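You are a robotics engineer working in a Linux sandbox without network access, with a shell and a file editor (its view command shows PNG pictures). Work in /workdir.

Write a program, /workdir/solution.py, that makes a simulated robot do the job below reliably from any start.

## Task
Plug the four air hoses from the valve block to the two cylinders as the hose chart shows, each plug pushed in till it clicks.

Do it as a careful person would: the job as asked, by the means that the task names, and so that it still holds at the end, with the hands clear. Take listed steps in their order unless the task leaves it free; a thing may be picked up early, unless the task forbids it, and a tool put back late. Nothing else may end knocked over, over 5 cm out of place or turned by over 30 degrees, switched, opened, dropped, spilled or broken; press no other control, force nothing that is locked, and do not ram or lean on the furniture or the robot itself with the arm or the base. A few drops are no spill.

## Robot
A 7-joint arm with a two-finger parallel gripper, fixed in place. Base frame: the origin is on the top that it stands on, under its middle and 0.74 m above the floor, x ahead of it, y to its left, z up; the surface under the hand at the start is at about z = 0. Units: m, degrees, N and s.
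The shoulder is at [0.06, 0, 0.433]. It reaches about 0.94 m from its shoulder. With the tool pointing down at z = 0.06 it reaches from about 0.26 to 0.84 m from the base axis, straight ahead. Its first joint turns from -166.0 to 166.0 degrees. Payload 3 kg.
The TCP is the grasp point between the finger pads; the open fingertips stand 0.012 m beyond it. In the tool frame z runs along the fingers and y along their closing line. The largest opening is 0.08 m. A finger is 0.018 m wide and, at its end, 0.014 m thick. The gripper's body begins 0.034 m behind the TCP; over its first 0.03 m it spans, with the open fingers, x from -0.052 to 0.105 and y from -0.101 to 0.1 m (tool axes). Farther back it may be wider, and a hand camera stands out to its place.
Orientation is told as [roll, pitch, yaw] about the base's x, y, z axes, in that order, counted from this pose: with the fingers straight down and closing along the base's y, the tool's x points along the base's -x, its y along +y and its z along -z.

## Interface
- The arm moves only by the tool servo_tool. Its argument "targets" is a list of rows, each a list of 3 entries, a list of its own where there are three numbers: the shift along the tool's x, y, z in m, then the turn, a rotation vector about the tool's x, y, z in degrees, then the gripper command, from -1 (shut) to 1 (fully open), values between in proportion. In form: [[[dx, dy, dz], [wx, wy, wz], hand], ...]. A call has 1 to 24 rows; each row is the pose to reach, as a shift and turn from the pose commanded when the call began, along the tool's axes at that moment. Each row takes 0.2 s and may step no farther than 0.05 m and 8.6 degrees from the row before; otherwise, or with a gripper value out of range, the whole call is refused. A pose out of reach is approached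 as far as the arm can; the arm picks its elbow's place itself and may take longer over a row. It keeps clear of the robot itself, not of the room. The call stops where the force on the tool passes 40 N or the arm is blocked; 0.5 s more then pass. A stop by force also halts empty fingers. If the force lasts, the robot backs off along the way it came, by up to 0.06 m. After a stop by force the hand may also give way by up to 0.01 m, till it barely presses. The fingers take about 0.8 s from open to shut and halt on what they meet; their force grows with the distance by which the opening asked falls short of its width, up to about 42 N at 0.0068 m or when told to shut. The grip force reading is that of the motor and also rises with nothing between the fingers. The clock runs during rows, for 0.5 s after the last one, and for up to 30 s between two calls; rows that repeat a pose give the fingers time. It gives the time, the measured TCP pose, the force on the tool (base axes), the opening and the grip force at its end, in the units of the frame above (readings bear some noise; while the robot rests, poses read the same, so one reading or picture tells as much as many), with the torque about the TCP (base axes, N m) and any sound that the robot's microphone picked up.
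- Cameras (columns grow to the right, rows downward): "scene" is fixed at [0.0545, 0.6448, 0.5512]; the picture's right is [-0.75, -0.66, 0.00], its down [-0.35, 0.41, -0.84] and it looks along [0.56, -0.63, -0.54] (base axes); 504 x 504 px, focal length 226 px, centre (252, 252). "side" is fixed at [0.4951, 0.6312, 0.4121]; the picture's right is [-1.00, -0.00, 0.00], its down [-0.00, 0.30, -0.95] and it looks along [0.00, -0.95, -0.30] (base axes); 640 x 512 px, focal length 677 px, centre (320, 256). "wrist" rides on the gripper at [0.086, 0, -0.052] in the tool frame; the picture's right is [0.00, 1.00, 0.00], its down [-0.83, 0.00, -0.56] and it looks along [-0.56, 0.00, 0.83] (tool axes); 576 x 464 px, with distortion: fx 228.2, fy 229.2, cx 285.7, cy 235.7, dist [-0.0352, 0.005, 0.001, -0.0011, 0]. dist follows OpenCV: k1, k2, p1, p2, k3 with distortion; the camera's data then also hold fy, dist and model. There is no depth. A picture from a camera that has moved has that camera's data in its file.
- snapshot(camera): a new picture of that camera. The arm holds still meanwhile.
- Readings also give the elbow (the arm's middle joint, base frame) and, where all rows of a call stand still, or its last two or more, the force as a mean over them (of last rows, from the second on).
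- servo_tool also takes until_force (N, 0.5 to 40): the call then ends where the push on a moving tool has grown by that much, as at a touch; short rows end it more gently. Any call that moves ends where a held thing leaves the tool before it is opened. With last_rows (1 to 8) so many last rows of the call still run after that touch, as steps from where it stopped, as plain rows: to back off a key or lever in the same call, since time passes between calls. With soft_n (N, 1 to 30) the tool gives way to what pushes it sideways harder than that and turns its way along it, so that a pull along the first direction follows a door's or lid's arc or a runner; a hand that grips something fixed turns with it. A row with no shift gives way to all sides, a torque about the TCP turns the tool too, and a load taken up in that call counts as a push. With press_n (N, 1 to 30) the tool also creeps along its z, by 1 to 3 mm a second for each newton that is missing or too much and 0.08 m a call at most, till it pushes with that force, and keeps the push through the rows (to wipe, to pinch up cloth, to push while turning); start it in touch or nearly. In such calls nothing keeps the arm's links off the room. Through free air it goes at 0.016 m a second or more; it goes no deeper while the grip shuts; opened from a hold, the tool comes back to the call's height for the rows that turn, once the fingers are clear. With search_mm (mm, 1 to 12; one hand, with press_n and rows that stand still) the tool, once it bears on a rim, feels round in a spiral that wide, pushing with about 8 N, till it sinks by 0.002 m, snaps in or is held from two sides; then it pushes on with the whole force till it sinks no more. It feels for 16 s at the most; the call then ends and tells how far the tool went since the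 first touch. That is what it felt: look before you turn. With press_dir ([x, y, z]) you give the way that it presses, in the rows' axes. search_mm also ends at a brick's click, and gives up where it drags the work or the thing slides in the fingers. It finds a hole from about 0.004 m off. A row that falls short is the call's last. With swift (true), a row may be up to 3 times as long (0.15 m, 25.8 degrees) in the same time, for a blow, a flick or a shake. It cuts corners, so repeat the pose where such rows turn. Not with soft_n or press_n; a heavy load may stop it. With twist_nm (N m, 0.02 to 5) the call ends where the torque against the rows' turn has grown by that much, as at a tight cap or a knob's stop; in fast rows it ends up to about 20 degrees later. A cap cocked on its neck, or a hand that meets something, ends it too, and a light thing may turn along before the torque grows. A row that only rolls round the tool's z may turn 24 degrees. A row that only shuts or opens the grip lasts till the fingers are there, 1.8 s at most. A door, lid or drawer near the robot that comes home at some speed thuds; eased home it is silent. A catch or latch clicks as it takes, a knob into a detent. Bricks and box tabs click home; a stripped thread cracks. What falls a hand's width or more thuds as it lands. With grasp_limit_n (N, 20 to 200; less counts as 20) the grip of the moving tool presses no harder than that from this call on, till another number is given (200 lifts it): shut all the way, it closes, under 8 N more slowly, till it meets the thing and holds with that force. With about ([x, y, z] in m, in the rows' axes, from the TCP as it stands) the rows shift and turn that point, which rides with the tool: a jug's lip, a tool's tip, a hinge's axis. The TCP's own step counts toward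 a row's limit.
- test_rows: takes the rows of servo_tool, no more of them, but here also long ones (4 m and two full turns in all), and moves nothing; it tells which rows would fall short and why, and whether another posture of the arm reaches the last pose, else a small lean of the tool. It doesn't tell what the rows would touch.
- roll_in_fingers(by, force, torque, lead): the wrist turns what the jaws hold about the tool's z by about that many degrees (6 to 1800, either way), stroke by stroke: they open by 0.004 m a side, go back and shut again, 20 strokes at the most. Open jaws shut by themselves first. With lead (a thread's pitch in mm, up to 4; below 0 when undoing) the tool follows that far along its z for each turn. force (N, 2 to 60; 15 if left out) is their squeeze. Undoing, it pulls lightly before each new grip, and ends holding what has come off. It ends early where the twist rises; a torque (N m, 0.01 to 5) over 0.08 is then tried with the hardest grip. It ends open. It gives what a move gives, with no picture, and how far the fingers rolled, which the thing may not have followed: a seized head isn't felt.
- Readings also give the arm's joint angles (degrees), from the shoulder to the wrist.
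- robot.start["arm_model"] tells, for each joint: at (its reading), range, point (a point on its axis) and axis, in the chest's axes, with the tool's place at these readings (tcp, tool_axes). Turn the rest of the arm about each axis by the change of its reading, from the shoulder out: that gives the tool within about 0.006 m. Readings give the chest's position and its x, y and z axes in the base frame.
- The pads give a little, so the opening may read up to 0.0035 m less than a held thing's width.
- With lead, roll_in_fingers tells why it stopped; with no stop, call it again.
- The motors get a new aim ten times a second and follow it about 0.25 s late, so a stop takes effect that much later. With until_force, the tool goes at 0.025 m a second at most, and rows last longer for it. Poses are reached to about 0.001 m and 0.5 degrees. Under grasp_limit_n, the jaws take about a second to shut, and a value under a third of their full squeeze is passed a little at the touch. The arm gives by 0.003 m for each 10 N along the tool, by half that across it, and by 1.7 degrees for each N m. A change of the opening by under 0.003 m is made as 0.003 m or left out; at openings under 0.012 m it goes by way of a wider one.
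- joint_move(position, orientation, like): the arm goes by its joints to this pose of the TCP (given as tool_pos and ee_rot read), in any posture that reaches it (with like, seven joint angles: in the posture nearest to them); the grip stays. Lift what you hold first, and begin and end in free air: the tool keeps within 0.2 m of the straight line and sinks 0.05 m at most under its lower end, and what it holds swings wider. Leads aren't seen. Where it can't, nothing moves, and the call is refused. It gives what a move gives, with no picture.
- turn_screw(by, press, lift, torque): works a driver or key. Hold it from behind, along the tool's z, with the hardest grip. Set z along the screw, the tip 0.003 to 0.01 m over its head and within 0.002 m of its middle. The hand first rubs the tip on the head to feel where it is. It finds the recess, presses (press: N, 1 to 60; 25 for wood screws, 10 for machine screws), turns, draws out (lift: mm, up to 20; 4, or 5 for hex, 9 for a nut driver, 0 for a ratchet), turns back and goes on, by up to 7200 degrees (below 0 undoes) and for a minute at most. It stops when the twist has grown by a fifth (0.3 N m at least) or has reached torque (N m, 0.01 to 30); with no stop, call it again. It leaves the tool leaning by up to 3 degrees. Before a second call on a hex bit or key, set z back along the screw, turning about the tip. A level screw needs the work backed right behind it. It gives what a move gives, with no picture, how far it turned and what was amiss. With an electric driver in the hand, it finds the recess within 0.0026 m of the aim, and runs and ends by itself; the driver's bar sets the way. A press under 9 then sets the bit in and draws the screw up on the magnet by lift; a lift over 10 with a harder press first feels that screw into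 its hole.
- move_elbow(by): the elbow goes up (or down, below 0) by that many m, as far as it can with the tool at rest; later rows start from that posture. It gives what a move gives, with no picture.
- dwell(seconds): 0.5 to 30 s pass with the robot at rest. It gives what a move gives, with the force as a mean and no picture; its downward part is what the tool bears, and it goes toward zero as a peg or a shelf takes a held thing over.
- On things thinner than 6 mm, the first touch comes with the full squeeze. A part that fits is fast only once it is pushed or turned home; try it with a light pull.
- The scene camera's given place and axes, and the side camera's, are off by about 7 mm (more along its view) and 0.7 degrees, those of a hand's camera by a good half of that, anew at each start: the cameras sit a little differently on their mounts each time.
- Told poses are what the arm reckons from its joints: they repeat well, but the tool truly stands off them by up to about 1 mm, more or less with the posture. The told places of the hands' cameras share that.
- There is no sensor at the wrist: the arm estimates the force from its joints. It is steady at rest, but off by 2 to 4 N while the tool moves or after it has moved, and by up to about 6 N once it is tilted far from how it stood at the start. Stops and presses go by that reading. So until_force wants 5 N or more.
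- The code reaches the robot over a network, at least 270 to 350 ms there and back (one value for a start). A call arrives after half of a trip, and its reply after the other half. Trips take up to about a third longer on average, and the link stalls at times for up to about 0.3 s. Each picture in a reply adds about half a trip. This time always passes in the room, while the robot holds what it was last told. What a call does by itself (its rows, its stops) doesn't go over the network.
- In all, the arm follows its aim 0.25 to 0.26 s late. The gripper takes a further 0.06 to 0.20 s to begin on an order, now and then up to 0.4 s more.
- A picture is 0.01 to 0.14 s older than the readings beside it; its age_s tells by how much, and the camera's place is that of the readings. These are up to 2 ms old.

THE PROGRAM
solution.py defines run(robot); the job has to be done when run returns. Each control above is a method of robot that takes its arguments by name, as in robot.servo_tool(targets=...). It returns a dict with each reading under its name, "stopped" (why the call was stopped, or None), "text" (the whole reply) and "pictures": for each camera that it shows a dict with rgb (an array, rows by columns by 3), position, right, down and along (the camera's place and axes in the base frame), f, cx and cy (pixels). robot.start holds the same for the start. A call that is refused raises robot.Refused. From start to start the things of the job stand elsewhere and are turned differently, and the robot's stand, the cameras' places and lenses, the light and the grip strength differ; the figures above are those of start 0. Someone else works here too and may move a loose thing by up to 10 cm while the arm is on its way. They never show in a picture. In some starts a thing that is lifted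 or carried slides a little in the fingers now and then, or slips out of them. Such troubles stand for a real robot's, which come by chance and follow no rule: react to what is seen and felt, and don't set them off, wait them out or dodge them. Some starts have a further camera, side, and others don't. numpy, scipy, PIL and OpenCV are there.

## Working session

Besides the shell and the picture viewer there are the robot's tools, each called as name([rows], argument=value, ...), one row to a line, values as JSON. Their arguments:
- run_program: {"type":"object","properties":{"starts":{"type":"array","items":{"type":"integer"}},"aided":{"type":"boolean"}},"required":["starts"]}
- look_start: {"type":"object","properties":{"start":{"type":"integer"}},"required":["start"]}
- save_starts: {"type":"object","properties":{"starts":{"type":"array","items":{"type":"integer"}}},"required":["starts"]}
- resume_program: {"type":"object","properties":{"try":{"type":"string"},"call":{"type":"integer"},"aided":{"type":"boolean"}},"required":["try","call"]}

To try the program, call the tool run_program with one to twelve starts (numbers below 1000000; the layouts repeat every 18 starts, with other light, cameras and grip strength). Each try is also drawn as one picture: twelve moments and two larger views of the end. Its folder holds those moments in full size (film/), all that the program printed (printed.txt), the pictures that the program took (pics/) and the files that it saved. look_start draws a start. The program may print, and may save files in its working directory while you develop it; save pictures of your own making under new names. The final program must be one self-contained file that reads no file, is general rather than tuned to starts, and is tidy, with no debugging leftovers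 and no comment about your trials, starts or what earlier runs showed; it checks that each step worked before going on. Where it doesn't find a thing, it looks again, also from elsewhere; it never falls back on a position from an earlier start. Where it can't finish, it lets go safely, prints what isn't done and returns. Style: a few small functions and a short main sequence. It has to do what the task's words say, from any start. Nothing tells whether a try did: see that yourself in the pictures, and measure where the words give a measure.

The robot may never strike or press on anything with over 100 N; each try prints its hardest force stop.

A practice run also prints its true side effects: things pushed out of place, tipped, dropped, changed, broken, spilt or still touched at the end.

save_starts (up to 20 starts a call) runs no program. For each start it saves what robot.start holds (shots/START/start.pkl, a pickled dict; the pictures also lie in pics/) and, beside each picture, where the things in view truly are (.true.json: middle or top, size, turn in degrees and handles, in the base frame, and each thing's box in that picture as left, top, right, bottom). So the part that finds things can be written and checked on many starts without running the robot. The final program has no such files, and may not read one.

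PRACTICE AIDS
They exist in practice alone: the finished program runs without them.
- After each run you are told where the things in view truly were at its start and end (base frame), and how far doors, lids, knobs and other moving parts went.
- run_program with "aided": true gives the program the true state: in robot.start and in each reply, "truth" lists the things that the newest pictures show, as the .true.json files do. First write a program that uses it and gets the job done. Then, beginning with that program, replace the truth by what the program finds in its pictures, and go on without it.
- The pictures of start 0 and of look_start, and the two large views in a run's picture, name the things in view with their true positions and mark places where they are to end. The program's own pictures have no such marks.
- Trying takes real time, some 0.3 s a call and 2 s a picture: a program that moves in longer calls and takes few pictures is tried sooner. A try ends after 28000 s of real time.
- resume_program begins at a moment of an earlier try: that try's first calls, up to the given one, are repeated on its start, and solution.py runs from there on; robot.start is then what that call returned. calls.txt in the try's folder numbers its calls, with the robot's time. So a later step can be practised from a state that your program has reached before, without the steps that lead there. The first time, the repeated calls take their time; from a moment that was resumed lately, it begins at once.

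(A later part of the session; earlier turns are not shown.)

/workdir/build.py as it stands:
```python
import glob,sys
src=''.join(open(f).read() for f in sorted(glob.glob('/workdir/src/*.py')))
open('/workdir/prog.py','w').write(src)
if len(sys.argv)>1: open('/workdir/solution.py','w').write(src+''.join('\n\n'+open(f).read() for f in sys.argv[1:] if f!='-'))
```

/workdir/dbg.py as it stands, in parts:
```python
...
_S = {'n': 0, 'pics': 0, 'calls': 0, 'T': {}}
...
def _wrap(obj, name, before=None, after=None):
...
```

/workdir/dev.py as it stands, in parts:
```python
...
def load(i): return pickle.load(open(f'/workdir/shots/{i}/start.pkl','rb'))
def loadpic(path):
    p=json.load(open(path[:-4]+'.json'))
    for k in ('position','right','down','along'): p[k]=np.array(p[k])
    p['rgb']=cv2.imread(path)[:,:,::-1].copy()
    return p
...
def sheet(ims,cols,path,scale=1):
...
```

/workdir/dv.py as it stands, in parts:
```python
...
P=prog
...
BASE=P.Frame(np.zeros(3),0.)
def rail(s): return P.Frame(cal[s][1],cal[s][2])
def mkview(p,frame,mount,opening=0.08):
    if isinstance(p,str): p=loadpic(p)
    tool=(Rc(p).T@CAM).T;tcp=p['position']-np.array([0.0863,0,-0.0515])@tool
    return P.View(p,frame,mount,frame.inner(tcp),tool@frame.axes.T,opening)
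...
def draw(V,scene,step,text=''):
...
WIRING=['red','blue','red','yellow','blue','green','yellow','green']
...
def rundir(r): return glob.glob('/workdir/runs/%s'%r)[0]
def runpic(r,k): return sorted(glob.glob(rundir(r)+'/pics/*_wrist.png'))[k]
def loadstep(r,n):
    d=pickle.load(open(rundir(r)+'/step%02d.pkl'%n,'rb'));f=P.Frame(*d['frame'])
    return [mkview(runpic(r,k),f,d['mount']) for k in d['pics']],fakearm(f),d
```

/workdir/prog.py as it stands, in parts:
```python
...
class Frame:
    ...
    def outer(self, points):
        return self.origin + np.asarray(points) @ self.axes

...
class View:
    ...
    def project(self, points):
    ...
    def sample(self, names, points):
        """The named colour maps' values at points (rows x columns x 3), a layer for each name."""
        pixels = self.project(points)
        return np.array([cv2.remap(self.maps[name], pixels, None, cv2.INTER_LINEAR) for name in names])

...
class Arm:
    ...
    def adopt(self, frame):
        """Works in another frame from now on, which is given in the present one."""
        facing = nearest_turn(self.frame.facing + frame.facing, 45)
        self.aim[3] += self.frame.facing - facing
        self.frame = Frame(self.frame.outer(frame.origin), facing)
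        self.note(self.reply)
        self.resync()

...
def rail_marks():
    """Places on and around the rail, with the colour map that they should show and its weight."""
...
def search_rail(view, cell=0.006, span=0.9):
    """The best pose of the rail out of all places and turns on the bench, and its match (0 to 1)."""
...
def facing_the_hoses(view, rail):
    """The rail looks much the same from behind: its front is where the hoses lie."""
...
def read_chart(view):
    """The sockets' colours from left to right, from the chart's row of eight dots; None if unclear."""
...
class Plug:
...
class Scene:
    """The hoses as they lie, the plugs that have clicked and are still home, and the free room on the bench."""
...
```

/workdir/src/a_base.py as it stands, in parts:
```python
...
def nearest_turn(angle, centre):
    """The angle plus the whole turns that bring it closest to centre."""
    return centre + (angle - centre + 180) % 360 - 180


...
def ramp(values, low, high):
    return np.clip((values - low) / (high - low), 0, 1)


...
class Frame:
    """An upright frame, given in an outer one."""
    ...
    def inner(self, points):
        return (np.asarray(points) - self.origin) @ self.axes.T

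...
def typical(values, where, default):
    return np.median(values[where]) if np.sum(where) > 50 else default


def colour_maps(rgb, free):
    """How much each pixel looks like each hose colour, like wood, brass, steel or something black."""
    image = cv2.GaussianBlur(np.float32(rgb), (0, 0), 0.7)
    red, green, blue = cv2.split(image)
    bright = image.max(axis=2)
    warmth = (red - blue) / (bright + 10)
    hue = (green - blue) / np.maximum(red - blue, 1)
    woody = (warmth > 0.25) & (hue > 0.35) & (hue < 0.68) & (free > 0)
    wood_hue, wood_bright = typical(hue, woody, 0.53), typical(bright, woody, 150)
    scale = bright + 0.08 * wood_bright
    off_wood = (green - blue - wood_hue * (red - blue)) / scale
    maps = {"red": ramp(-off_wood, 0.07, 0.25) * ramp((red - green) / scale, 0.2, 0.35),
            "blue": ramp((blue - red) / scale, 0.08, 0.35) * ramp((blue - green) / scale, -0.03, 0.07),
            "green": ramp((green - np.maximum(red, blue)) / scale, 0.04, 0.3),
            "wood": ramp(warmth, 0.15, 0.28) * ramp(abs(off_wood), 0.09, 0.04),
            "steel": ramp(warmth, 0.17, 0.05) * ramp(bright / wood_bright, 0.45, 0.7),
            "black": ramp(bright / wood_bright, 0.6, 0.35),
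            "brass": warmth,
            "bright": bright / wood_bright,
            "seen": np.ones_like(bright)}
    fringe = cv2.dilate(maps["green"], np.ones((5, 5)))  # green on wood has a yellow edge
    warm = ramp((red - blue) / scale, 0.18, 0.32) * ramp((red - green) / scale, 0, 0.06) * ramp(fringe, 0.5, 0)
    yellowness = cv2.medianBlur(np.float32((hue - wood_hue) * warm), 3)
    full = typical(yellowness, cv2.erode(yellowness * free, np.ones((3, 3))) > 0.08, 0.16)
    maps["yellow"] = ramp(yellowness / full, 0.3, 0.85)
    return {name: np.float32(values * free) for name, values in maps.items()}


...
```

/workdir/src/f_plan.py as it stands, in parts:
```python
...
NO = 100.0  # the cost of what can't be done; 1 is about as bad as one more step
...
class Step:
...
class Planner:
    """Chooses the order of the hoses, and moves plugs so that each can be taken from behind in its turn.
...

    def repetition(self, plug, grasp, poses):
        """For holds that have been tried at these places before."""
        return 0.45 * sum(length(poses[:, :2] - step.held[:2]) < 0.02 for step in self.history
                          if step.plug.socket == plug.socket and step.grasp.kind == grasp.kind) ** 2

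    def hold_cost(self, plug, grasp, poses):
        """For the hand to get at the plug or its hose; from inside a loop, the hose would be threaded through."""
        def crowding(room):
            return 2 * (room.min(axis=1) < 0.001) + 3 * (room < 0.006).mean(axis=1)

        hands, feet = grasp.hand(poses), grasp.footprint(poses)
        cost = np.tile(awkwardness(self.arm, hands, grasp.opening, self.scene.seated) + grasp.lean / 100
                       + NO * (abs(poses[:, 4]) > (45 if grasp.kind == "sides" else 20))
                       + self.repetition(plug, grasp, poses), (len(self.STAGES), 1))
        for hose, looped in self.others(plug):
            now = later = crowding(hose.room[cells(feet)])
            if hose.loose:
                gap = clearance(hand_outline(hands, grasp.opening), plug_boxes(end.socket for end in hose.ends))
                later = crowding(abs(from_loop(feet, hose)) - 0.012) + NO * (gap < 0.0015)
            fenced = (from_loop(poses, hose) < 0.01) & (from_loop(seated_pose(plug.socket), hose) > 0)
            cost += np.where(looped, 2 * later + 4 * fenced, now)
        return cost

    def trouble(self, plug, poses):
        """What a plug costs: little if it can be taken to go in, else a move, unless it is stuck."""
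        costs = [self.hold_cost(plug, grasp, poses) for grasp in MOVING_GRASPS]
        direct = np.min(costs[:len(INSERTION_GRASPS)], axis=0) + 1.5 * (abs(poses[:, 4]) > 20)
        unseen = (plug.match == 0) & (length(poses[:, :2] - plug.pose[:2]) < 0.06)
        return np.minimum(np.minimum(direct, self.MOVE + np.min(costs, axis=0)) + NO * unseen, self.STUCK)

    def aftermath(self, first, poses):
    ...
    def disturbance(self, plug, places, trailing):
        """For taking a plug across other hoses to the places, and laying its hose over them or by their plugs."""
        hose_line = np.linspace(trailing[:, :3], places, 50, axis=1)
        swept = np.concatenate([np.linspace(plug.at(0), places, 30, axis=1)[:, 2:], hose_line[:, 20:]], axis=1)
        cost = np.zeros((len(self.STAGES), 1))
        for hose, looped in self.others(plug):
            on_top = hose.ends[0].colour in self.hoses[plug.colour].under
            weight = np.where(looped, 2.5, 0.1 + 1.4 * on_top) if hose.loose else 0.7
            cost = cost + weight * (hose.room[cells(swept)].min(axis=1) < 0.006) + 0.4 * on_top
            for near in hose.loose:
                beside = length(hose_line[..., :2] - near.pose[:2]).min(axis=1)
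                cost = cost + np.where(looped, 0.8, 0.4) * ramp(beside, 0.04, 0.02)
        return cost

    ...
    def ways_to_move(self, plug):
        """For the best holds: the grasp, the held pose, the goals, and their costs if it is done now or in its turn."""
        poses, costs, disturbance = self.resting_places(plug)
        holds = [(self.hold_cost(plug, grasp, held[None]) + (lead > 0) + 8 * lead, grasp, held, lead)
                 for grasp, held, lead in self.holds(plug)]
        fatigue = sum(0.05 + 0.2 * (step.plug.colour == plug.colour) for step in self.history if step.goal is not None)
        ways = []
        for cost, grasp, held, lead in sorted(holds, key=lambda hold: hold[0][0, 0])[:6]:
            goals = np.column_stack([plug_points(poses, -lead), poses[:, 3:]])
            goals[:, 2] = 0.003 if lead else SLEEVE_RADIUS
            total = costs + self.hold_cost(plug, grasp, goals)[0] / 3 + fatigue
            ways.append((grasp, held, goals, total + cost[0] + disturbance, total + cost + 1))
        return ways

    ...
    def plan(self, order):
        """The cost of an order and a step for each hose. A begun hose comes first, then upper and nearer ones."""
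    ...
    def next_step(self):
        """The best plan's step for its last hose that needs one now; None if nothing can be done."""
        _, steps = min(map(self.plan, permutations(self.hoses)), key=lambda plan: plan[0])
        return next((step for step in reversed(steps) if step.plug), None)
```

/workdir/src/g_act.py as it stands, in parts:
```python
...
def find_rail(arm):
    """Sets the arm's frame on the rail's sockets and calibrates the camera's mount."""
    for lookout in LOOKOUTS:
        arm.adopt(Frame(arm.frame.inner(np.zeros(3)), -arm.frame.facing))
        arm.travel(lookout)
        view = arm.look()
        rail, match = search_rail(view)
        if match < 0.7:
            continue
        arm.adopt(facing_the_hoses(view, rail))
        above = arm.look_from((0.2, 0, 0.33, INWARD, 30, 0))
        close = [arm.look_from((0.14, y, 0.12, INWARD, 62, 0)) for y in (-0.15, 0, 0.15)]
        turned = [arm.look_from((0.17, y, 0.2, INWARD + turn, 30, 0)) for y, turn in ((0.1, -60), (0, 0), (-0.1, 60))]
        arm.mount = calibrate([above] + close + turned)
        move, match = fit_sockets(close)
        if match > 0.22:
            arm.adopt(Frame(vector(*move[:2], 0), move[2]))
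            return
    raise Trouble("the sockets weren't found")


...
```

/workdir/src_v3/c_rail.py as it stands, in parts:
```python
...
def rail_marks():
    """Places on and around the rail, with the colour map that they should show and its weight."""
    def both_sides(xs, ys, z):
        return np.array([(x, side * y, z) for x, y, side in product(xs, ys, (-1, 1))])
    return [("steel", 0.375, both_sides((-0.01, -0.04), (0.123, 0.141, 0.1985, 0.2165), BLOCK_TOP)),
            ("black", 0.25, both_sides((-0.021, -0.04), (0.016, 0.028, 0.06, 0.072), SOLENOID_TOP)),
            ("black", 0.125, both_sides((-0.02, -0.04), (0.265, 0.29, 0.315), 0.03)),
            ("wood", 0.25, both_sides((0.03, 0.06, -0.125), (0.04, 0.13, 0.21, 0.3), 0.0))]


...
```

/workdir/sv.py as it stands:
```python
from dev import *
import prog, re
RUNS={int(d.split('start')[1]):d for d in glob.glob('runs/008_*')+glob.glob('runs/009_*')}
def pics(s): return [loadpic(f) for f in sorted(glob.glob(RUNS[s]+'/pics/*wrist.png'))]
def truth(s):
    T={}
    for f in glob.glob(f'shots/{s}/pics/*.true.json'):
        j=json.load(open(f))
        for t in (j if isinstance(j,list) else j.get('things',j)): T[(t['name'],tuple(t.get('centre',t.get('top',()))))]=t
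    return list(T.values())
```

View /workdir/v/a.png

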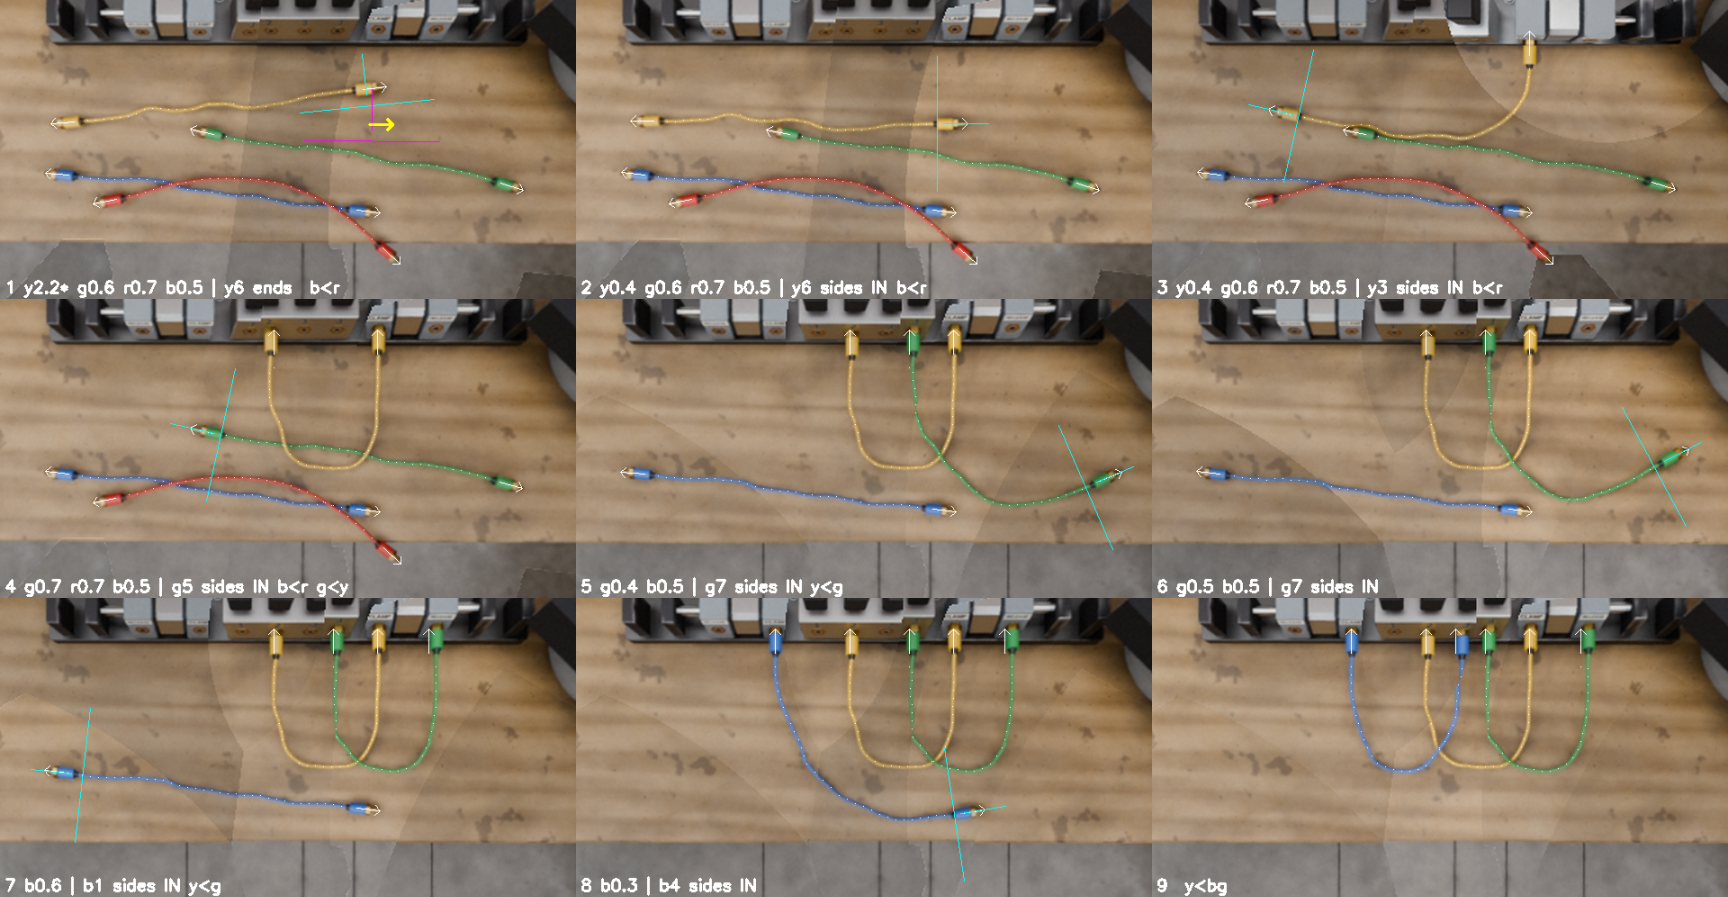

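View /workdir/v/b.png

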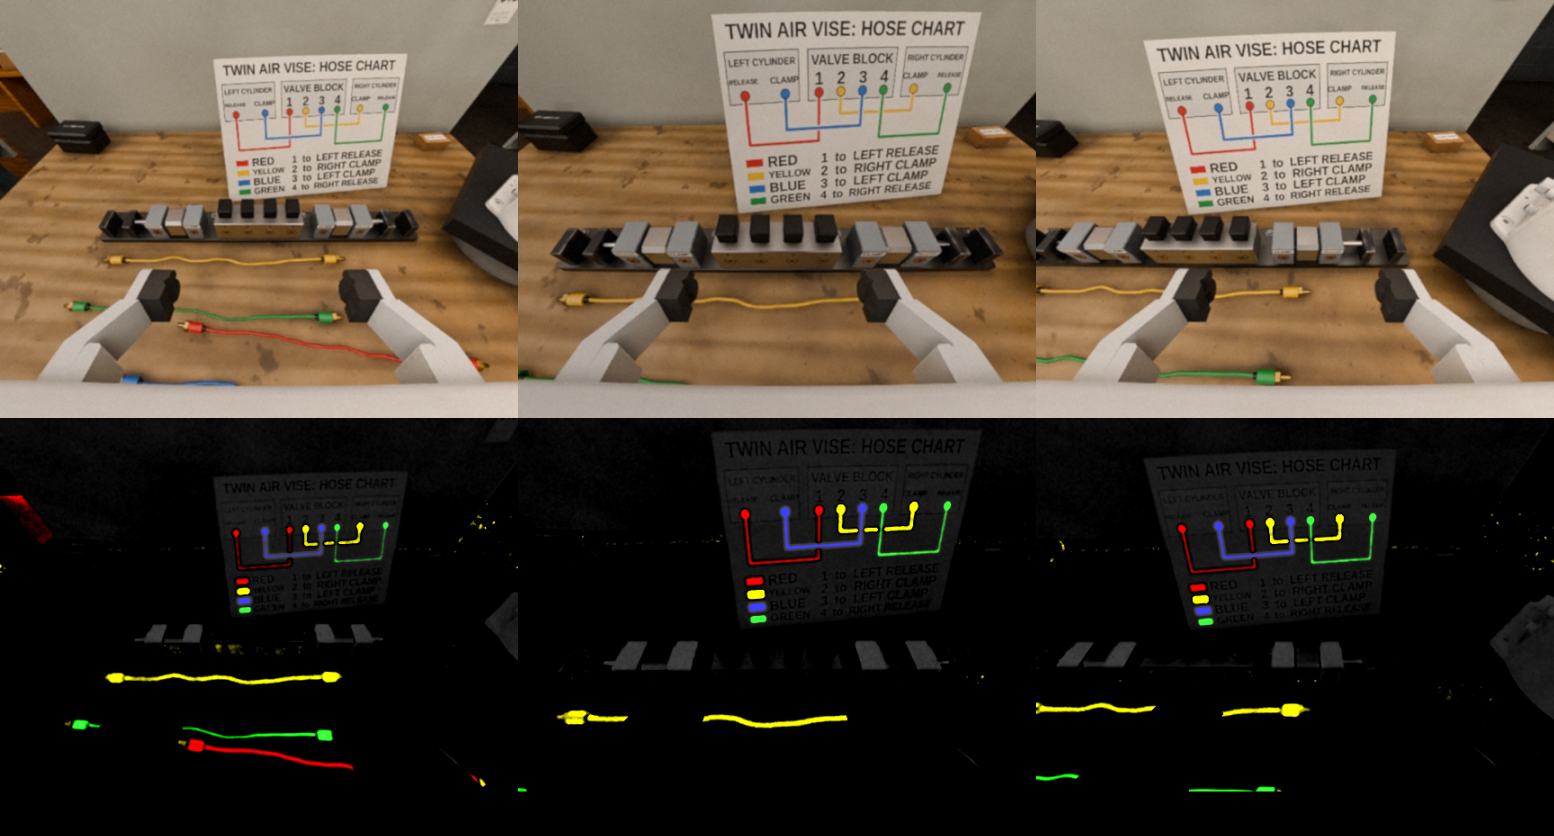

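```bash
cd /workdir && cat > t27.py <<'E'
from dv import *
for d in sorted(glob.glob('runs/00[89]_*')+glob.glob('runs/01[34]_*'),key=lambda d:int(d.split('start')[1])%18):
    fs=sorted(glob.glob(d+'/pics/*_wrist.png'));out=d[5:].ljust(15)
    k=[i for i,f in enumerate(fs[:14]) if abs(loadpic(f)['along'][2]+np.sin(np.radians(90-72+34.2)))<0.02]
    if not k: print(out,'no chart view');continue
    v=mkview(fs[k[0]],BASE,np.zeros(6));im=np.float32(v.rgb)
    def f(px): r,g,b=np.median(px,0);return '%3.0f %.2f %.2f'%(r,g/r,b/r)
    wood=im[(v.maps['wood']>0.9)];row=np.flatnonzero(v.free.any(1))[-1]
    bar=im[-12:,200:380].reshape(-1,3)
    top=im[60:220,200:420].reshape(-1,3);br=top.min(1);card=top[br>np.percentile(br,75)]
    print(out,'wood',f(wood),'| bar',f(bar),'| card',f(card),'|',P.read_chart(v)==WIRING)
E
python3 t27.py; python3 - <<'E'
import sys;sys.path.insert(0,'/workdir')
from dv import *
print([(t['name'],t['centre']) for t in truth(4) if 'plug' in t['name']][:8])
E
```

```text
013_start18000  wood 130 0.82 0.56 | bar 183 1.02 1.02 | card 192 1.02 1.00 | True
008_start1      wood 128 0.74 0.46 | bar 197 0.96 0.95 | card 193 0.96 0.93 | True
009_start19     wood 109 0.78 0.50 | bar 134 0.99 0.99 | card 163 0.99 0.97 | True
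014_start18001  wood 123 0.73 0.45 | bar 179 0.97 0.97 | card 173 0.97 0.94 | True
008_start2      wood 147 0.75 0.46 | bar 166 0.82 0.61 | card 205 0.98 0.95 | True
013_start18002  wood 165 0.78 0.55 | bar 211 0.97 0.95 | card 216 0.97 0.94 | True
008_start3      wood 116 0.76 0.49 | bar 146 0.95 0.96 | card 184 0.97 0.93 | True
013_start18003  wood 163 0.78 0.55 | bar 207 0.97 0.95 | card 214 0.97 0.94 | True
008_start4      wood 123 0.80 0.53 | bar 164 0.99 0.98 | card 176 0.99 0.97 | True
014_start18004  wood 155 0.82 0.61 | bar 199 0.99 0.98 | card 204 0.99 0.97 | True
008_start5      wood 127 0.80 0.57 | bar 181 1.01 1.03 | card 196 1.01 1.02 | True
013_start18005  wood 172 0.78 0.56 | bar 191 0.90 0.84 | card 216 0.95 0.92 | True
014_start18005  wood 173 0.77 0.55 | bar 191 0.91 0.85 | card 217 0.95 0.92 | True
008_start6      wood 131 0.76 0.47 | bar 175 0.97 0.94 | card 186 0.99 0.96 | True
013_start18006  wood 139 0.77 0.49 | bar 204 0.97 0.94 | card 194 0.97 0.93 | True
008_start7      wood 156 0.77 0.51 | bar 208 0.98 0.98 | card 227 0.98 0.96 | True
013_start18007  wood 154 0.79 0.55 | bar 204 0.98 0.97 | card 215 0.98 0.95 | True
008_start8      wood 141 0.74 0.43 | bar 202 0.97 0.93 | card 205 0.96 0.90 | True
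014_start18008  wood 133 0.77 0.51 | bar 191 0.98 0.99 | card 190 0.98 0.97 | True
008_start9      wood 146 0.74 0.47 | bar 210 0.94 0.90 | card 202 0.95 0.89 | True
013_start18009  wood 118 0.77 0.51 | bar 163 0.99 1.01 | card 175 0.99 0.98 | True
009_start10     wood 139 0.81 0.55 | bar 206 1.02 1.04 | card 192 1.02 1.02 | True
014_start18010  wood 121 0.80 0.56 | bar 175 1.01 1.01 | card 185 1.00 0.98 | True
009_start11     wood 151 0.75 0.46 | bar 212 0.96 0.94 | card 220 0.96 0.92 | True
013_start18011  wood 124 0.79 0.56 | bar 184 0.99 1.01 | card 179 0.98 0.98 | True
009_start12     wood 124 0.76 0.46 | bar 153 0.95 0.90 | card 186 0.97 0.94 | True
014_start18012  wood 150 0.81 0.59 | bar 200 0.99 1.00 | card 212 0.99 0.99 | True
009_start13     wood 124 0.76 0.48 | bar 188 0.97 0.96 | card 190 0.98 0.95 | True
014_start18013  wood 120 0.83 0.61 | bar 168 1.01 1.03 | card 168 1.01 1.01 | True
009_start14     wood 144 0.80 0.52 | bar 181 1.01 0.99 | card 198 1.00 0.97 | True
014_start18014  wood 107 0.73 0.42 | bar 161 0.96 0.94 | card 166 0.96 0.92 | True
009_start15     wood 145 0.78 0.52 | bar 100 1.08 0.96 | card 206 0.98 0.96 | True
014_start18015  wood 127 0.78 0.54 | bar 192 0.98 0.99 | card 189 0.98 0.97 | True
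009_start16     wood 144 0.77 0.46 | bar 215 1.00 0.98 | card 209 0.99 0.96 | True
013_start18016  wood 126 0.75 0.44 | bar 186 0.97 0.94 | card 190 0.97 0.93 | True
009_start17     wood 141 0.79 0.51 | bar 167 0.96 0.91 | card 202 0.99 0.96 | True
014_start18017  wood 146 0.72 0.42 | bar 203 0.94 0.88 | card 207 0.94 0.87 | False
[('blue hose plug', [0.729, -0.452, 0.008]), ('blue hose plug', [0.451, -0.1, 0.008]), ('red hose plug', [0.705, -0.375, 0.008]), ('red hose plug', [0.468, -0.03, 0.005]), ('green hose plug', [0.532, -0.343, 0.008]), ('green hose plug', [0.273, 0.023, 0.008]), ('yellow hose plug', [0.668, -0.5, 0.008]), ('yellow hose plug', [0.317, -0.221, 0.008])]
```

```bash
cd /workdir && cat > ed.py <<'E'
def edit(p,*pairs):
    p='/workdir/'+p;s=open(p).read()
    for a,b in pairs:
        assert s.count(a)==1,(p,a,s.count(a))
        s=s.replace(a,b)
    open(p,'w').write(s)
E
python3 - <<'E'
from ed import *
edit('src/a_base.py',('"steel": ramp(warmth, 0.17, 0.05)','"steel": ramp(warmth / wood_warmth, 0.55, 0.3)'),
('''    scale = bright + 0.08 * wood_bright
''','''    wood_warmth, scale = typical(warmth, woody, 0.45), bright + 0.08 * wood_bright
'''))
E
python3 build.py && cat > t28.py <<'E'
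from dv import *
import sys
from multiprocessing import Pool
def cast(p,g):
    p=dict(p);p['rgb']=np.uint8(np.clip(p['rgb']*np.array(g),0,255));return p
G=[(1,1,1),(1.03,0.99,0.93),(0.97,1,1.06),(1.2,1.2,1.2),(0.7,0.7,0.7)]
def one(d):
    fs=sorted(glob.glob(d+'/pics/*_wrist.png'));ps=[loadpic(f) for f in fs[:14]]
    k=[i for i,p in enumerate(ps) if abs(p['along'][2]+np.sin(np.radians(90-72+34.2)))<0.02][0]
    out=d[5:].ljust(15)+''.join('ok ' if P.read_chart(mkview(cast(ps[k],g),BASE,np.zeros(6)))==WIRING else 'NO ' for g in G);f0=None
    for g in G[:3]:
        v=mkview(cast(ps[1],g),BASE,np.zeros(6));r,m=P.search_rail(v);r=P.facing_the_hoses(v,r)
        ref=P.Frame(*pickle.load(open(d+'/step01.pkl','rb'))['frame']) if os.path.exists(d+'/step01.pkl') else rail(int(d.split('start')[1])%18)
        e=ref.inner(r.origin)*1e3;out+=' | %.2f %3.0f %3.0f %2.0f'%(m,e[0],e[1],P.nearest_turn(r.facing-ref.facing,0))
    return out
with Pool(2) as pool: print('\n'.join(pool.map(one,sorted(glob.glob('runs/01[34]_*')))))
E
time python3 t28.py
```

```text
013_start18000 ok ok ok ok ok  | 0.95  15   2 -0 | 0.95   6  -7 -2 | 0.95  15   2 -0
013_start18002 ok ok ok ok ok  | 0.92  19   5 -0 | 0.89  15   1 -0 | 0.92  19   5 -0
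013_start18003 ok ok ok ok ok  | 0.93  15   9  0 | 0.89  -2   9  0 | 0.93  15   9  0
013_start18005 ok ok ok ok ok  | 0.90  11   6  0 | 0.83   7   6  0 | 0.91  11   6  0
013_start18006 ok ok ok ok ok  | 0.96   8   2 -3 | 0.90  12   6  0 | 0.96  12   6 -1
013_start18007 ok ok ok ok ok  | 0.95   7   9  0 | 0.94   7   9  0 | 0.94   7   9  0
013_start18009 ok ok ok ok ok  | 0.92   4  -4 -1 | 0.93   4  -4 -1 | 0.91   8   0 -1
013_start18011 ok ok ok ok ok  | 0.94  -0   8  1 | 0.95  -0   8  1 | 0.92  -0   8  1
013_start18016 ok ok ok ok ok  | 0.79  -1  -1  2 | 0.72  -1  -1  2 | 0.81  -1  -1  2
014_start18001 ok ok ok ok ok  | 0.92   7   0 -2 | 0.89  12   5 -0 | 0.93   7   0 -2
014_start18004 ok ok ok ok ok  | 0.94  14   2 -0 | 0.94  14   2 -0 | 0.92  14  10 -0
014_start18005 ok ok ok ok ok  | 0.90  11   6  0 | 0.83   7   6  0 | 0.91  11   6  0
014_start18008 ok ok ok ok ok  | 0.95  -0   0 -2 | 0.94  -0   0 -2 | 0.94  -0   0 -2
014_start18010 ok ok ok ok ok  | 0.92  -3  -3  2 | 0.93  -3  -3  2 | 0.92  -3  -3  2
014_start18012 ok ok ok ok ok  | 0.94  20  13 -0 | 0.94  16   9 -0 | 0.93  20  13 -0
014_start18013 ok ok ok ok ok  | 0.72  -7 -21 -1 | 0.77   4   5 -1 | 0.63 -62  22 -178
014_start18014 ok ok ok ok ok  | 0.91   1   6 -0 | 0.86   1   6 -0 | 0.93   1   6 -0
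014_start18015 ok ok ok ok ok  | 0.94  12   5 -2 | 0.94  12   5 -2 | 0.93  16   9 -0
014_start18017 ok ok ok ok ok  | 0.89  11  13  0 | 0.79   6  13  0 | 0.94   6   9 -1
real	0m12.119s
user	0m22.390s
sys	0m0.415s
```

```bash
cd /workdir && cat > t29.py <<'E'
from dv import *
ims=[]
for r in ('014_start18013','013_start18016'):
    v=mkview(runpic(r,1),BASE,np.zeros(6));f,m=P.search_rail(v);im=v.rgb.copy()
    print(r,[(n,round(float(v.sample([n],f.outer(mk)[None]).mean()),2)) for n,w,mk in P.rail_marks()])
    for n,w,mk in P.rail_marks():
        for x,y in v.project(f.outer(mk)): cv2.circle(im,(int(round(x)),int(round(y))),1,{'steel':(0,255,255),'black':(255,0,255),'wood':(255,255,255)}[n],-1)
    ims+=[im,np.uint8(255*np.dstack([v.maps['black'],v.maps['wood']*0.4,v.maps['steel']]))]
sheet(ims,4,'v/a.png',0.85)
E
python3 t29.py
```

```text
014_start18013 [('steel', 0.96), ('black', 0.58), ('black', 0.3), ('wood', 0.83)]
013_start18016 [('steel', 1.0), ('black', 0.61), ('black', 0.42), ('wood', 0.9)]
```

View /workdir/v/a.png

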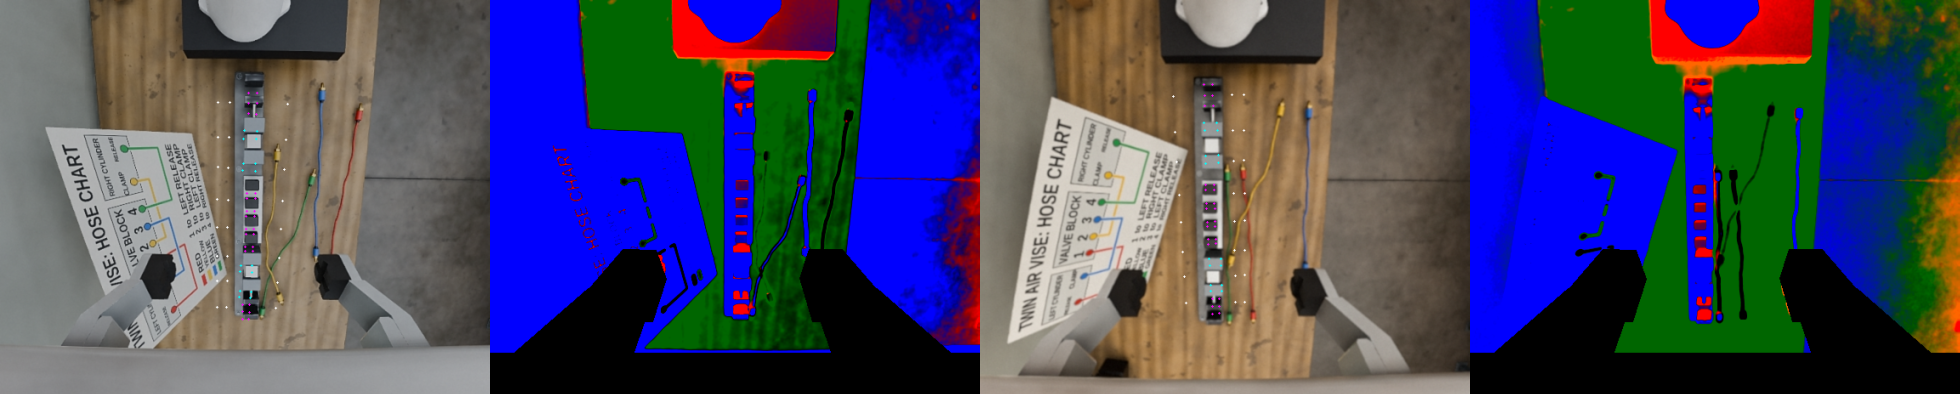

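```bash
cd /workdir && cat > t30.py <<'E'
from dv import *
from multiprocessing import Pool
def cast(p,g):
    p=dict(p);p['rgb']=np.uint8(np.clip(p['rgb']*np.array(g),0,255));return p
def one(d):
    p=loadpic(sorted(glob.glob(d+'/pics/*_wrist.png'))[1]);res=[]
    ref=P.Frame(*pickle.load(open(d+'/step01.pkl','rb'))['frame']) if os.path.exists(d+'/step01.pkl') else rail(int(d.split('start')[1])%18 or 1)
    for lo,hi in ((0.6,0.35),(0.75,0.45),(0.9,0.55)):
        o=[]
        for g in ((1,1,1),(1.03,0.99,0.93),(0.97,1,1.06)):
            v=mkview(cast(p,g),BASE,np.zeros(6));v.maps['black']=np.float32(P.ramp(v.maps['bright'],lo,hi)*v.free)
            r,m=P.search_rail(v);r=P.facing_the_hoses(v,r);e=ref.inner(r.origin)*1e3
            o.append((m,max(abs(e[0]),abs(e[1])),abs(P.nearest_turn(r.facing-ref.facing,0))))
        # best false match: hide the rail
        poly=np.int32(v.project(ref.outer(np.array([[0.01,-0.36,0],[0.01,0.36,0],[-0.08,0.36,0],[-0.08,-0.36,0],[0.01,-0.36,.09],[0.01,0.36,.09],[-0.08,0.36,.09],[-0.08,-0.36,.09]]))))
        for k in v.maps: cv2.fillConvexPoly(v.maps[k],cv2.convexHull(poly),0)
        o=np.array(o);res.append([o[:,0].min(),o[:,1].max(),o[:,2].max(),P.search_rail(v)[1]])
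    return res
ds=sorted(glob.glob('runs/01[34]_*')+glob.glob('runs/009_*'))
with Pool(2) as pool: R=np.array(pool.map(one,ds))
for k in range(3): print('true',np.round(np.sort(R[:,k,0])[:6],2),'err',np.round(np.sort(R[:,k,1])[-4:]),'turn',np.round(np.sort(R[:,k,2])[-4:]),'false',np.round(np.sort(R[:,k,3])[-4:],2))
E
time python3 t30.py
```

```text
true [0.63 0.72 0.75 0.79 0.79 0.83] err [16. 19. 20. 62.] turn [  2.   2.   3. 178.] false [0.7  0.7  0.7  0.73]
true [0.67 0.82 0.83 0.85 0.88 0.88] err [15. 16. 19. 20.] turn [2. 2. 2. 3.] false [0.73 0.73 0.73 0.74]
true [0.77 0.85 0.9  0.9  0.92 0.92] err [16. 19. 20. 20.] turn [2. 2. 2. 3.] false [0.75 0.75 0.76 0.77]
real	1m2.480s
user	1m48.432s
sys	0m0.381s
```

```bash
cd /workdir && python3 - <<'E'
from ed import *
edit('src/a_base.py',('''            "brass": warmth,
''','''            "dark": ramp(bright / wood_bright, 0.9, 0.55),
            "brass": warmth,
'''),("like wood, brass, steel or something black","like wood, brass, steel or something dark"))
edit('src/c_rail.py',('("black", 0.25','("dark", 0.25'),('("black", 0.125','("dark", 0.125'))
edit('src/g_act.py',('if match < 0.7:','if match < 0.8:'))
edit('src/f_plan.py',
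('''    def repetition(self''','''    def overhang(self, poses):
        """From 0 for places well on the bench to 1 for those at its edge."""
        return ramp(poses[..., 0], self.scene.edge - 0.025, self.scene.edge)

    def repetition(self'''),
('''                       + self.repetition(plug, grasp, poses), (len''','''                       + self.repetition(plug, grasp, poses) + 2 * self.overhang(poses) ** 2, (len'''),
('''        return np.minimum(np.minimum(direct, self.MOVE + np.min(costs, axis=0)) + NO * unseen, self.STUCK)
''','''        cost = np.minimum(np.minimum(direct, self.MOVE + np.min(costs, axis=0)) + NO * unseen, self.STUCK)
        cost[1:] += 6 * self.overhang(poses)  # other hoses may sweep it off the bench while it waits
        return cost
'''),
('''            weight = np.where(looped, 2.5, 0.1 + 1.4 * on_top) if hose.loose else 0.7
''','''            shaky = max(self.overhang(end.pose) for end in hose.ends)
            weight = np.where(looped, 2.5, 0.1 + 1.4 * on_top + 4 * shaky) if hose.loose else 0.7
'''),
('total + cost[0] + disturbance, total + cost + 1))','total + cost[0] + disturbance, total + cost + 1 + 6 * self.overhang(plug.pose)))'))
s=open('dbg.py').read()
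s+='''
import os as _os
if _os.path.exists('/workdir/resume.txt'):
    _r, _n = open('/workdir/resume.txt').read().split()
    _d = _pickle.load(open(_dv.rundir(_r) + '/step%02d.pkl' % int(_n), 'rb'))
    def find_rail(arm): arm.adopt(Frame(*_d['frame'])); arm.aim[3] = nearest_turn(arm.aim[3], 180); arm.mount = _d['mount']
    def find_wiring(arm): return _dv.WIRING
    _wrap(_G, 'survey', before=lambda arm, wiring, clicked, *a: _S['n'] or clicked.update(_d['clicked']))
'''
open('dbg.py','w').write(s)
E
python3 build.py && cat > t31.py <<'E'
from dv import *
import sys
ims=[]
for a in sys.argv[1:]:
    r,n=a.split(':');V,arm,d=loadstep(r,int(n));sc=P.Scene(V,WIRING,d['clicked'])
    hist=[P.Step(0,P.Plug('x',None,socket=s),P.replace(P.FORWARD,kind=k),h) for s,k,h in d['history']]
    pl=P.Planner(arm,sc,hist);st=pl.next_step()
    order=min(P.permutations(pl.hoses),key=lambda o:pl.plan(o)[0]);c,steps=pl.plan(order)
    costs=' '.join(c[0]+'%.1f'%s.cost+'*'*(s.goal is not None) for c,s in zip(order,steps));print(a,costs,'edge %.3f'%sc.edge)
    ims.append(draw(V,sc,st,n+' '+costs))
sheet(ims,3,'v/a.png',0.9)
E
python3 t31.py 014_start18004:1 014_start18004:3 014_start18004:4 013_start18005:24 013_start18000:3 013_start18000:4 013_start18000:8 013_start18007:8 013_start18007:10; for r in 18001 18008 18010 18012 18013 18014 18015 18005; do echo == $r; bash ev.sh 014_start$r 120 | grep -v '^steps' | sed -e 's/ [rygb][RmSH?]//g'; done
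```

```text
014_start18004:1 y2.2* g0.6 r1.9 b0.5 edge 0.300
014_start18004:3 y0.4 g0.6 r1.9 b0.5 edge 0.298
014_start18004:4 g0.7 r1.8 b0.5 edge 0.300
013_start18005:24 y4.3* edge 0.304
013_start18000:3 b5.7 y3.5 r0.4 edge 0.296
013_start18000:4 b4.6* y3.5 r0.4 edge 0.296
013_start18000:8 b4.6* y3.5 r0.4 edge 0.302
013_start18007:8 g8.4* r0.5 edge 0.300
013_start18007:10 g7.1* r0.5 edge 0.300
== 18001
1 c24 | y6 sides30 0 [123 302 8 88 0] -> IN
2 c50 | g7 ends35 90 [11 199 8 94 0] -> [225 380 8 74 0]
3 c70 | y3 sides15 0 [108 -161 8 230 0] -> IN
4 c96 | g7 sides15 0 [224 378 8 74 0] -> IN
5 c122 | g5 hose5 0 [152 40 3 248 0] -> [123 57 3 275 0]
 STOP [152 39 12 251 5] [154. 40. 14.] in row 6: the force on the tool changed by as much a
6 c142 | g5 ends35 -90 [65 -66 8 231 0] -> [135 -80 8 275 0]
7 c162 | g5 sides15 -180 [133 -83 8 255 0] -> [165 -80 8 275 0]
8 c182 | g5 sides15 0 [166 -82 8 264 0] -> IN
9 c208 | b4 sides15 0 [237 267 8 84 0] -> IN
10 c234 | b1 sides30 0 [236 -272 8 260 0] -> IN
11 c260 | r0 sides15 0 [211 -230 8 280 0] -> IN
12 c286 | r2 sides15 0 [247 116 8 73 0] -> IN
== 18008
1 c24 | g7 sides15 0 [15 184 55 180 44] -> [240 400 8 72 0]
 STOP [239 398 16 72 15] [240. 398. 20.] in row 5: the force on the tool changed by as much a
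2 c45 | r2 ends30 90 [125 146 8 98 0] -> [225 140 8 85 0]
 STOP [133 152 22 188 30] [133. 152. 23.] in row 1: the force on the tool passed its limit at 
 carry failed w 0
3 c68 | g7 sides15 0 [238 397 8 78 2] -> IN
4 c94 | g5 sides30 0 [77 -60 8 221 0] -> IN
5 c120 | r0 sides30 0 [186 -281 8 278 0] -> IN
6 c146 | r2 sides15 0 [124 146 8 104 0] -> IN
 STOP [233 40 78 142 16] [179. 77. 76.] in row 2: the force on the tool changed by as much a
 carry failed w 17
7 c176 | r2 hose5 0 [148 50 3 101 0] -> [185 -64 3 85 0]
8 c196 | r2 sides15 0 [189 35 8 117 0] -> IN
9 c222 | y6 ends30 90 [58 259 9 87 0] -> [210 400 8 73 0]
 STOP [66 264 78 176 30] [67. 264. 64.] in row 2: the held thing left the tool; the commande
 carry failed w 16
 STOP [67 263 23 175 30] [68. 263. 31.] in row 6: the force on the tool changed by as much a
10 c247 | y6 ends30 90 [64 262 8 83 0] -> [195 400 8 75 0]
11 c267 | y3 ends35 -90 [63 -11 8 250 0] -> [180 -40 8 268 0]
12 c287 | y3 sides15 0 [179 -40 8 269 0] -> IN
13 c313 | y6 sides15 0 [198 309 8 92 0] -> IN
14 c339 | b1 sides15 0 [231 -202 8 270 0] -> IN
15 c365 | b4 sides15 0 [241 195 8 74 0] -> IN
== 18010
1 c24 | y6 ends30 90 [62 298 8 89 0] -> [210 380 8 73 0]
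2 c44 | g7 ends30 90 [43 113 8 107 0] -> [195 180 8 80 0]
3 c64 | y6 sides15 0 [208 380 8 72 0] -> IN
4 c91 | y3 sides30 0 [33 -81 8 201 2] -> IN
5 c117 | g7 sides15 0 [194 178 8 79 0] -> IN
6 c143 | g5 sides15 0 [138 -142 8 254 0] -> IN
7 c169 | b4 sides15 0 [225 272 8 88 0] -> IN
8 c195 | b1 sides15 0 [217 -221 8 237 0] -> IN
9 c221 | r2 sides30 0 [131 307 8 94 0] -> IN
10 c247 | r0 sides30 0 [126 -138 8 279 0] -> IN
== 18012
1 c24 | r2 ends30 90 [74 149 8 79 0] -> [165 360 8 82 0]
2 c44 | r0 ends30 -90 [72 -61 8 255 0] -> [165 -160 8 270 0]
3 c64 | r0 sides15 0 [164 -159 8 270 0] -> IN
4 c90 | r2 sides15 0 [163 146 8 90 0] -> IN
5 c116 | b1 sides15 0 [120 -113 8 267 0] -> IN
6 c142 | y6 ends30 90 [56 217 7 93 0] -> [225 400 8 78 0]
7 c162 | b4 sides15 0 [148 221 8 98 0] -> IN
8 c188 | y3 ends30 -90 [160 -30 8 255 0] -> [120 -20 8 256 0]
9 c208 | y3 sides30 0 [118 -19 10 256 -2] -> IN
 push failed
10 c258 | y3 sides30 0 [119 -20 9 250 -6] -> IN
 push failed
11 c308 | g7 ends30 90 [230 200 7 82 0] -> [255 220 8 85 0]
12 c328 | g5 sides15 0 [211 -209 8 265 0] -> IN
13 c354 | g7 sides15 0 [271 307 8 100 1] -> IN
14 c380 | y3 ends30 -90 [119 -21 9 247 -4] -> [225 -60 8 275 0]
15 c400 | y6 sides30 0 [188 368 8 92 0] -> IN
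16 c426 | y3 sides15 0 [212 -108 8 237 0] -> IN
== 18013
1 c24 | b1 sides15 0 [168 -136 8 271 0] -> [255 -160 8 282 0]
2 c44 | g7 sides15 0 [140 73 8 76 0] -> [135 160 8 76 0]
3 c64 | y6 ends30 90 [42 138 8 87 0] -> [240 340 8 75 0]
4 c84 | g7 sides30 0 [135 161 8 77 0] -> IN
5 c111 | g5 ends30 -90 [61 -122 8 241 0] -> [165 -100 8 275 0]
6 c131 | g5 sides15 0 [165 -100 8 260 0] -> IN
7 c157 | y3 sides15 0 [105 -70 8 249 0] -> IN
8 c183 | y6 sides30 0 [238 302 8 77 0] -> IN
9 c209 | b4 sides30 0 [158 260 8 100 0] -> IN
10 c235 | b1 sides15 0 [253 -224 8 252 0] -> IN
11 c261 | r2 sides15 0 [258 246 8 81 0] -> IN
12 c287 | r0 sides15 0 [190 -265 8 218 0] -> IN
== 18014
1 c25 | r2 ends30 90 [185 119 7 77 0] -> [240 120 8 72 0]
2 c45 | y6 sides15 180 [177 263 8 75 0] -> [225 400 8 75 0]
3 c65 | g7 ends30 90 [25 196 8 93 4] -> [180 400 8 78 0]
4 c85 | g7 sides15 0 [178 398 8 78 0] -> IN
5 c111 | g5 hose5 0 [132 52 3 243 0] -> [197 87 3 275 0]
6 c131 | g5 sides15 0 [129 -33 8 228 0] -> IN
7 c157 | r0 sides30 0 [104 -289 8 253 0] -> IN
8 c183 | r2 ends30 90 [240 123 8 74 0] -> [150 40 8 85 0]
9 c203 | r2 sides15 0 [144 37 8 128 0] -> IN
10 c229 | y3 sides15 0 [195 14 8 266 0] -> IN
11 c255 | y6 ends30 90 [227 305 8 78 0] -> [210 280 8 85 0]
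12 c275 | y6 sides15 0 [209 279 8 88 0] -> IN
13 c301 | b4 sides15 0 [253 287 8 88 0] -> IN
14 c327 | b1 sides15 0 [259 -215 8 251 0] -> IN
== 18015
1 c25 | r2 sides15 0 [198 114 8 72 0] -> [240 180 8 71 0]
2 c45 | y6 ends30 90 [87 223 8 92 0] -> [165 400 8 87 0]
3 c65 | g7 sides30 0 [120 334 8 80 0] -> IN
4 c91 | g5 hose5 0 [108 -24 3 231 0] -> [111 42 3 275 0]
5 c111 | g5 sides30 0 [64 -41 7 216 0] -> IN
6 c137 | y6 sides30 0 [162 397 8 87 0] -> IN
7 c163 | y3 ends30 -90 [187 -27 8 274 0] -> [210 -100 8 275 0]
8 c183 | y3 sides15 0 [208 -100 8 277 0] -> IN
9 c209 | r0 sides30 0 [101 -227 8 249 0] -> IN
10 c235 | r2 ends30 90 [235 124 8 74 0] -> [225 80 8 85 0]
11 c255 | r2 sides15 0 [223 78 8 90 0] -> IN
12 c281 | b4 sides15 0 [244 265 8 94 0] -> IN
13 c307 | b1 sides30 0 [272 -228 8 261 0] -> IN
== 18005
1 c25 | y3 sides15 0 [109 -183 8 260 0] -> [195 -220 8 270 0]
 STOP [109 -182 78 260 17] [109. -182. 71.] in row 2: the held thing left the tool; the commande
 carry failed w 0
2 c48 | y6 sides15 0 [195 236 8 67 0] -> [255 380 8 75 0]
3 c68 | r0 ends30 -90 [67 -126 8 269 0] -> [240 -240 8 288 0]
4 c88 | r2 ends30 90 [91 164 8 110 0] -> [180 260 8 97 0]
5 c109 | g7 ends35 90 [17 79 8 91 0] -> [135 120 8 76 0]
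6 c129 | g7 sides15 0 [134 119 7 75 0] -> IN
7 c155 | g5 ends30 -90 [81 -140 8 246 0] -> [135 -140 8 275 0]
8 c175 | g5 sides15 0 [130 -140 9 272 -6] -> IN
9 c201 | r2 sides30 0 [179 258 8 95 0] -> IN
10 c235 | r0 sides15 0 [206 -263 8 246 0] -> IN
11 c261 | y3 ends30 -90 [137 -36 8 254 0] -> [195 -40 8 262 0]
 STOP [202 -44 78 172 30] [190. -44. 77.] in row 2: the force on the tool changed by as much a
 carry failed w 28
12 c288 | y6 ends30 90 [253 377 8 76 0] -> [240 400 8 77 0]
13 c308 | y3 sides15 0 [144 -20 8 250 0] -> IN
14 c334 | y6 sides30 0 [231 304 8 80 0] -> IN
15 c360 | b1 sides15 0 [250 -99 8 285 0] -> IN
16 c386 | b4 hose5 0 [182 30 3 73 0] -> [223 -31 3 85 0]
17 c406 | b4 hose5 0 [220 62 3 107 0] -> [231 43 3 85 0]
18 c426 | b4 sides15 0 [245 135 7 93 0] -> IN
 STOP [246 135 78 94 15] [247. 136. 61.] in row 2: the held thing left the tool; the commande
 carry failed w 0
19 c449 | b4 sides15 0 [247 142 7 94 0] -> IN
```

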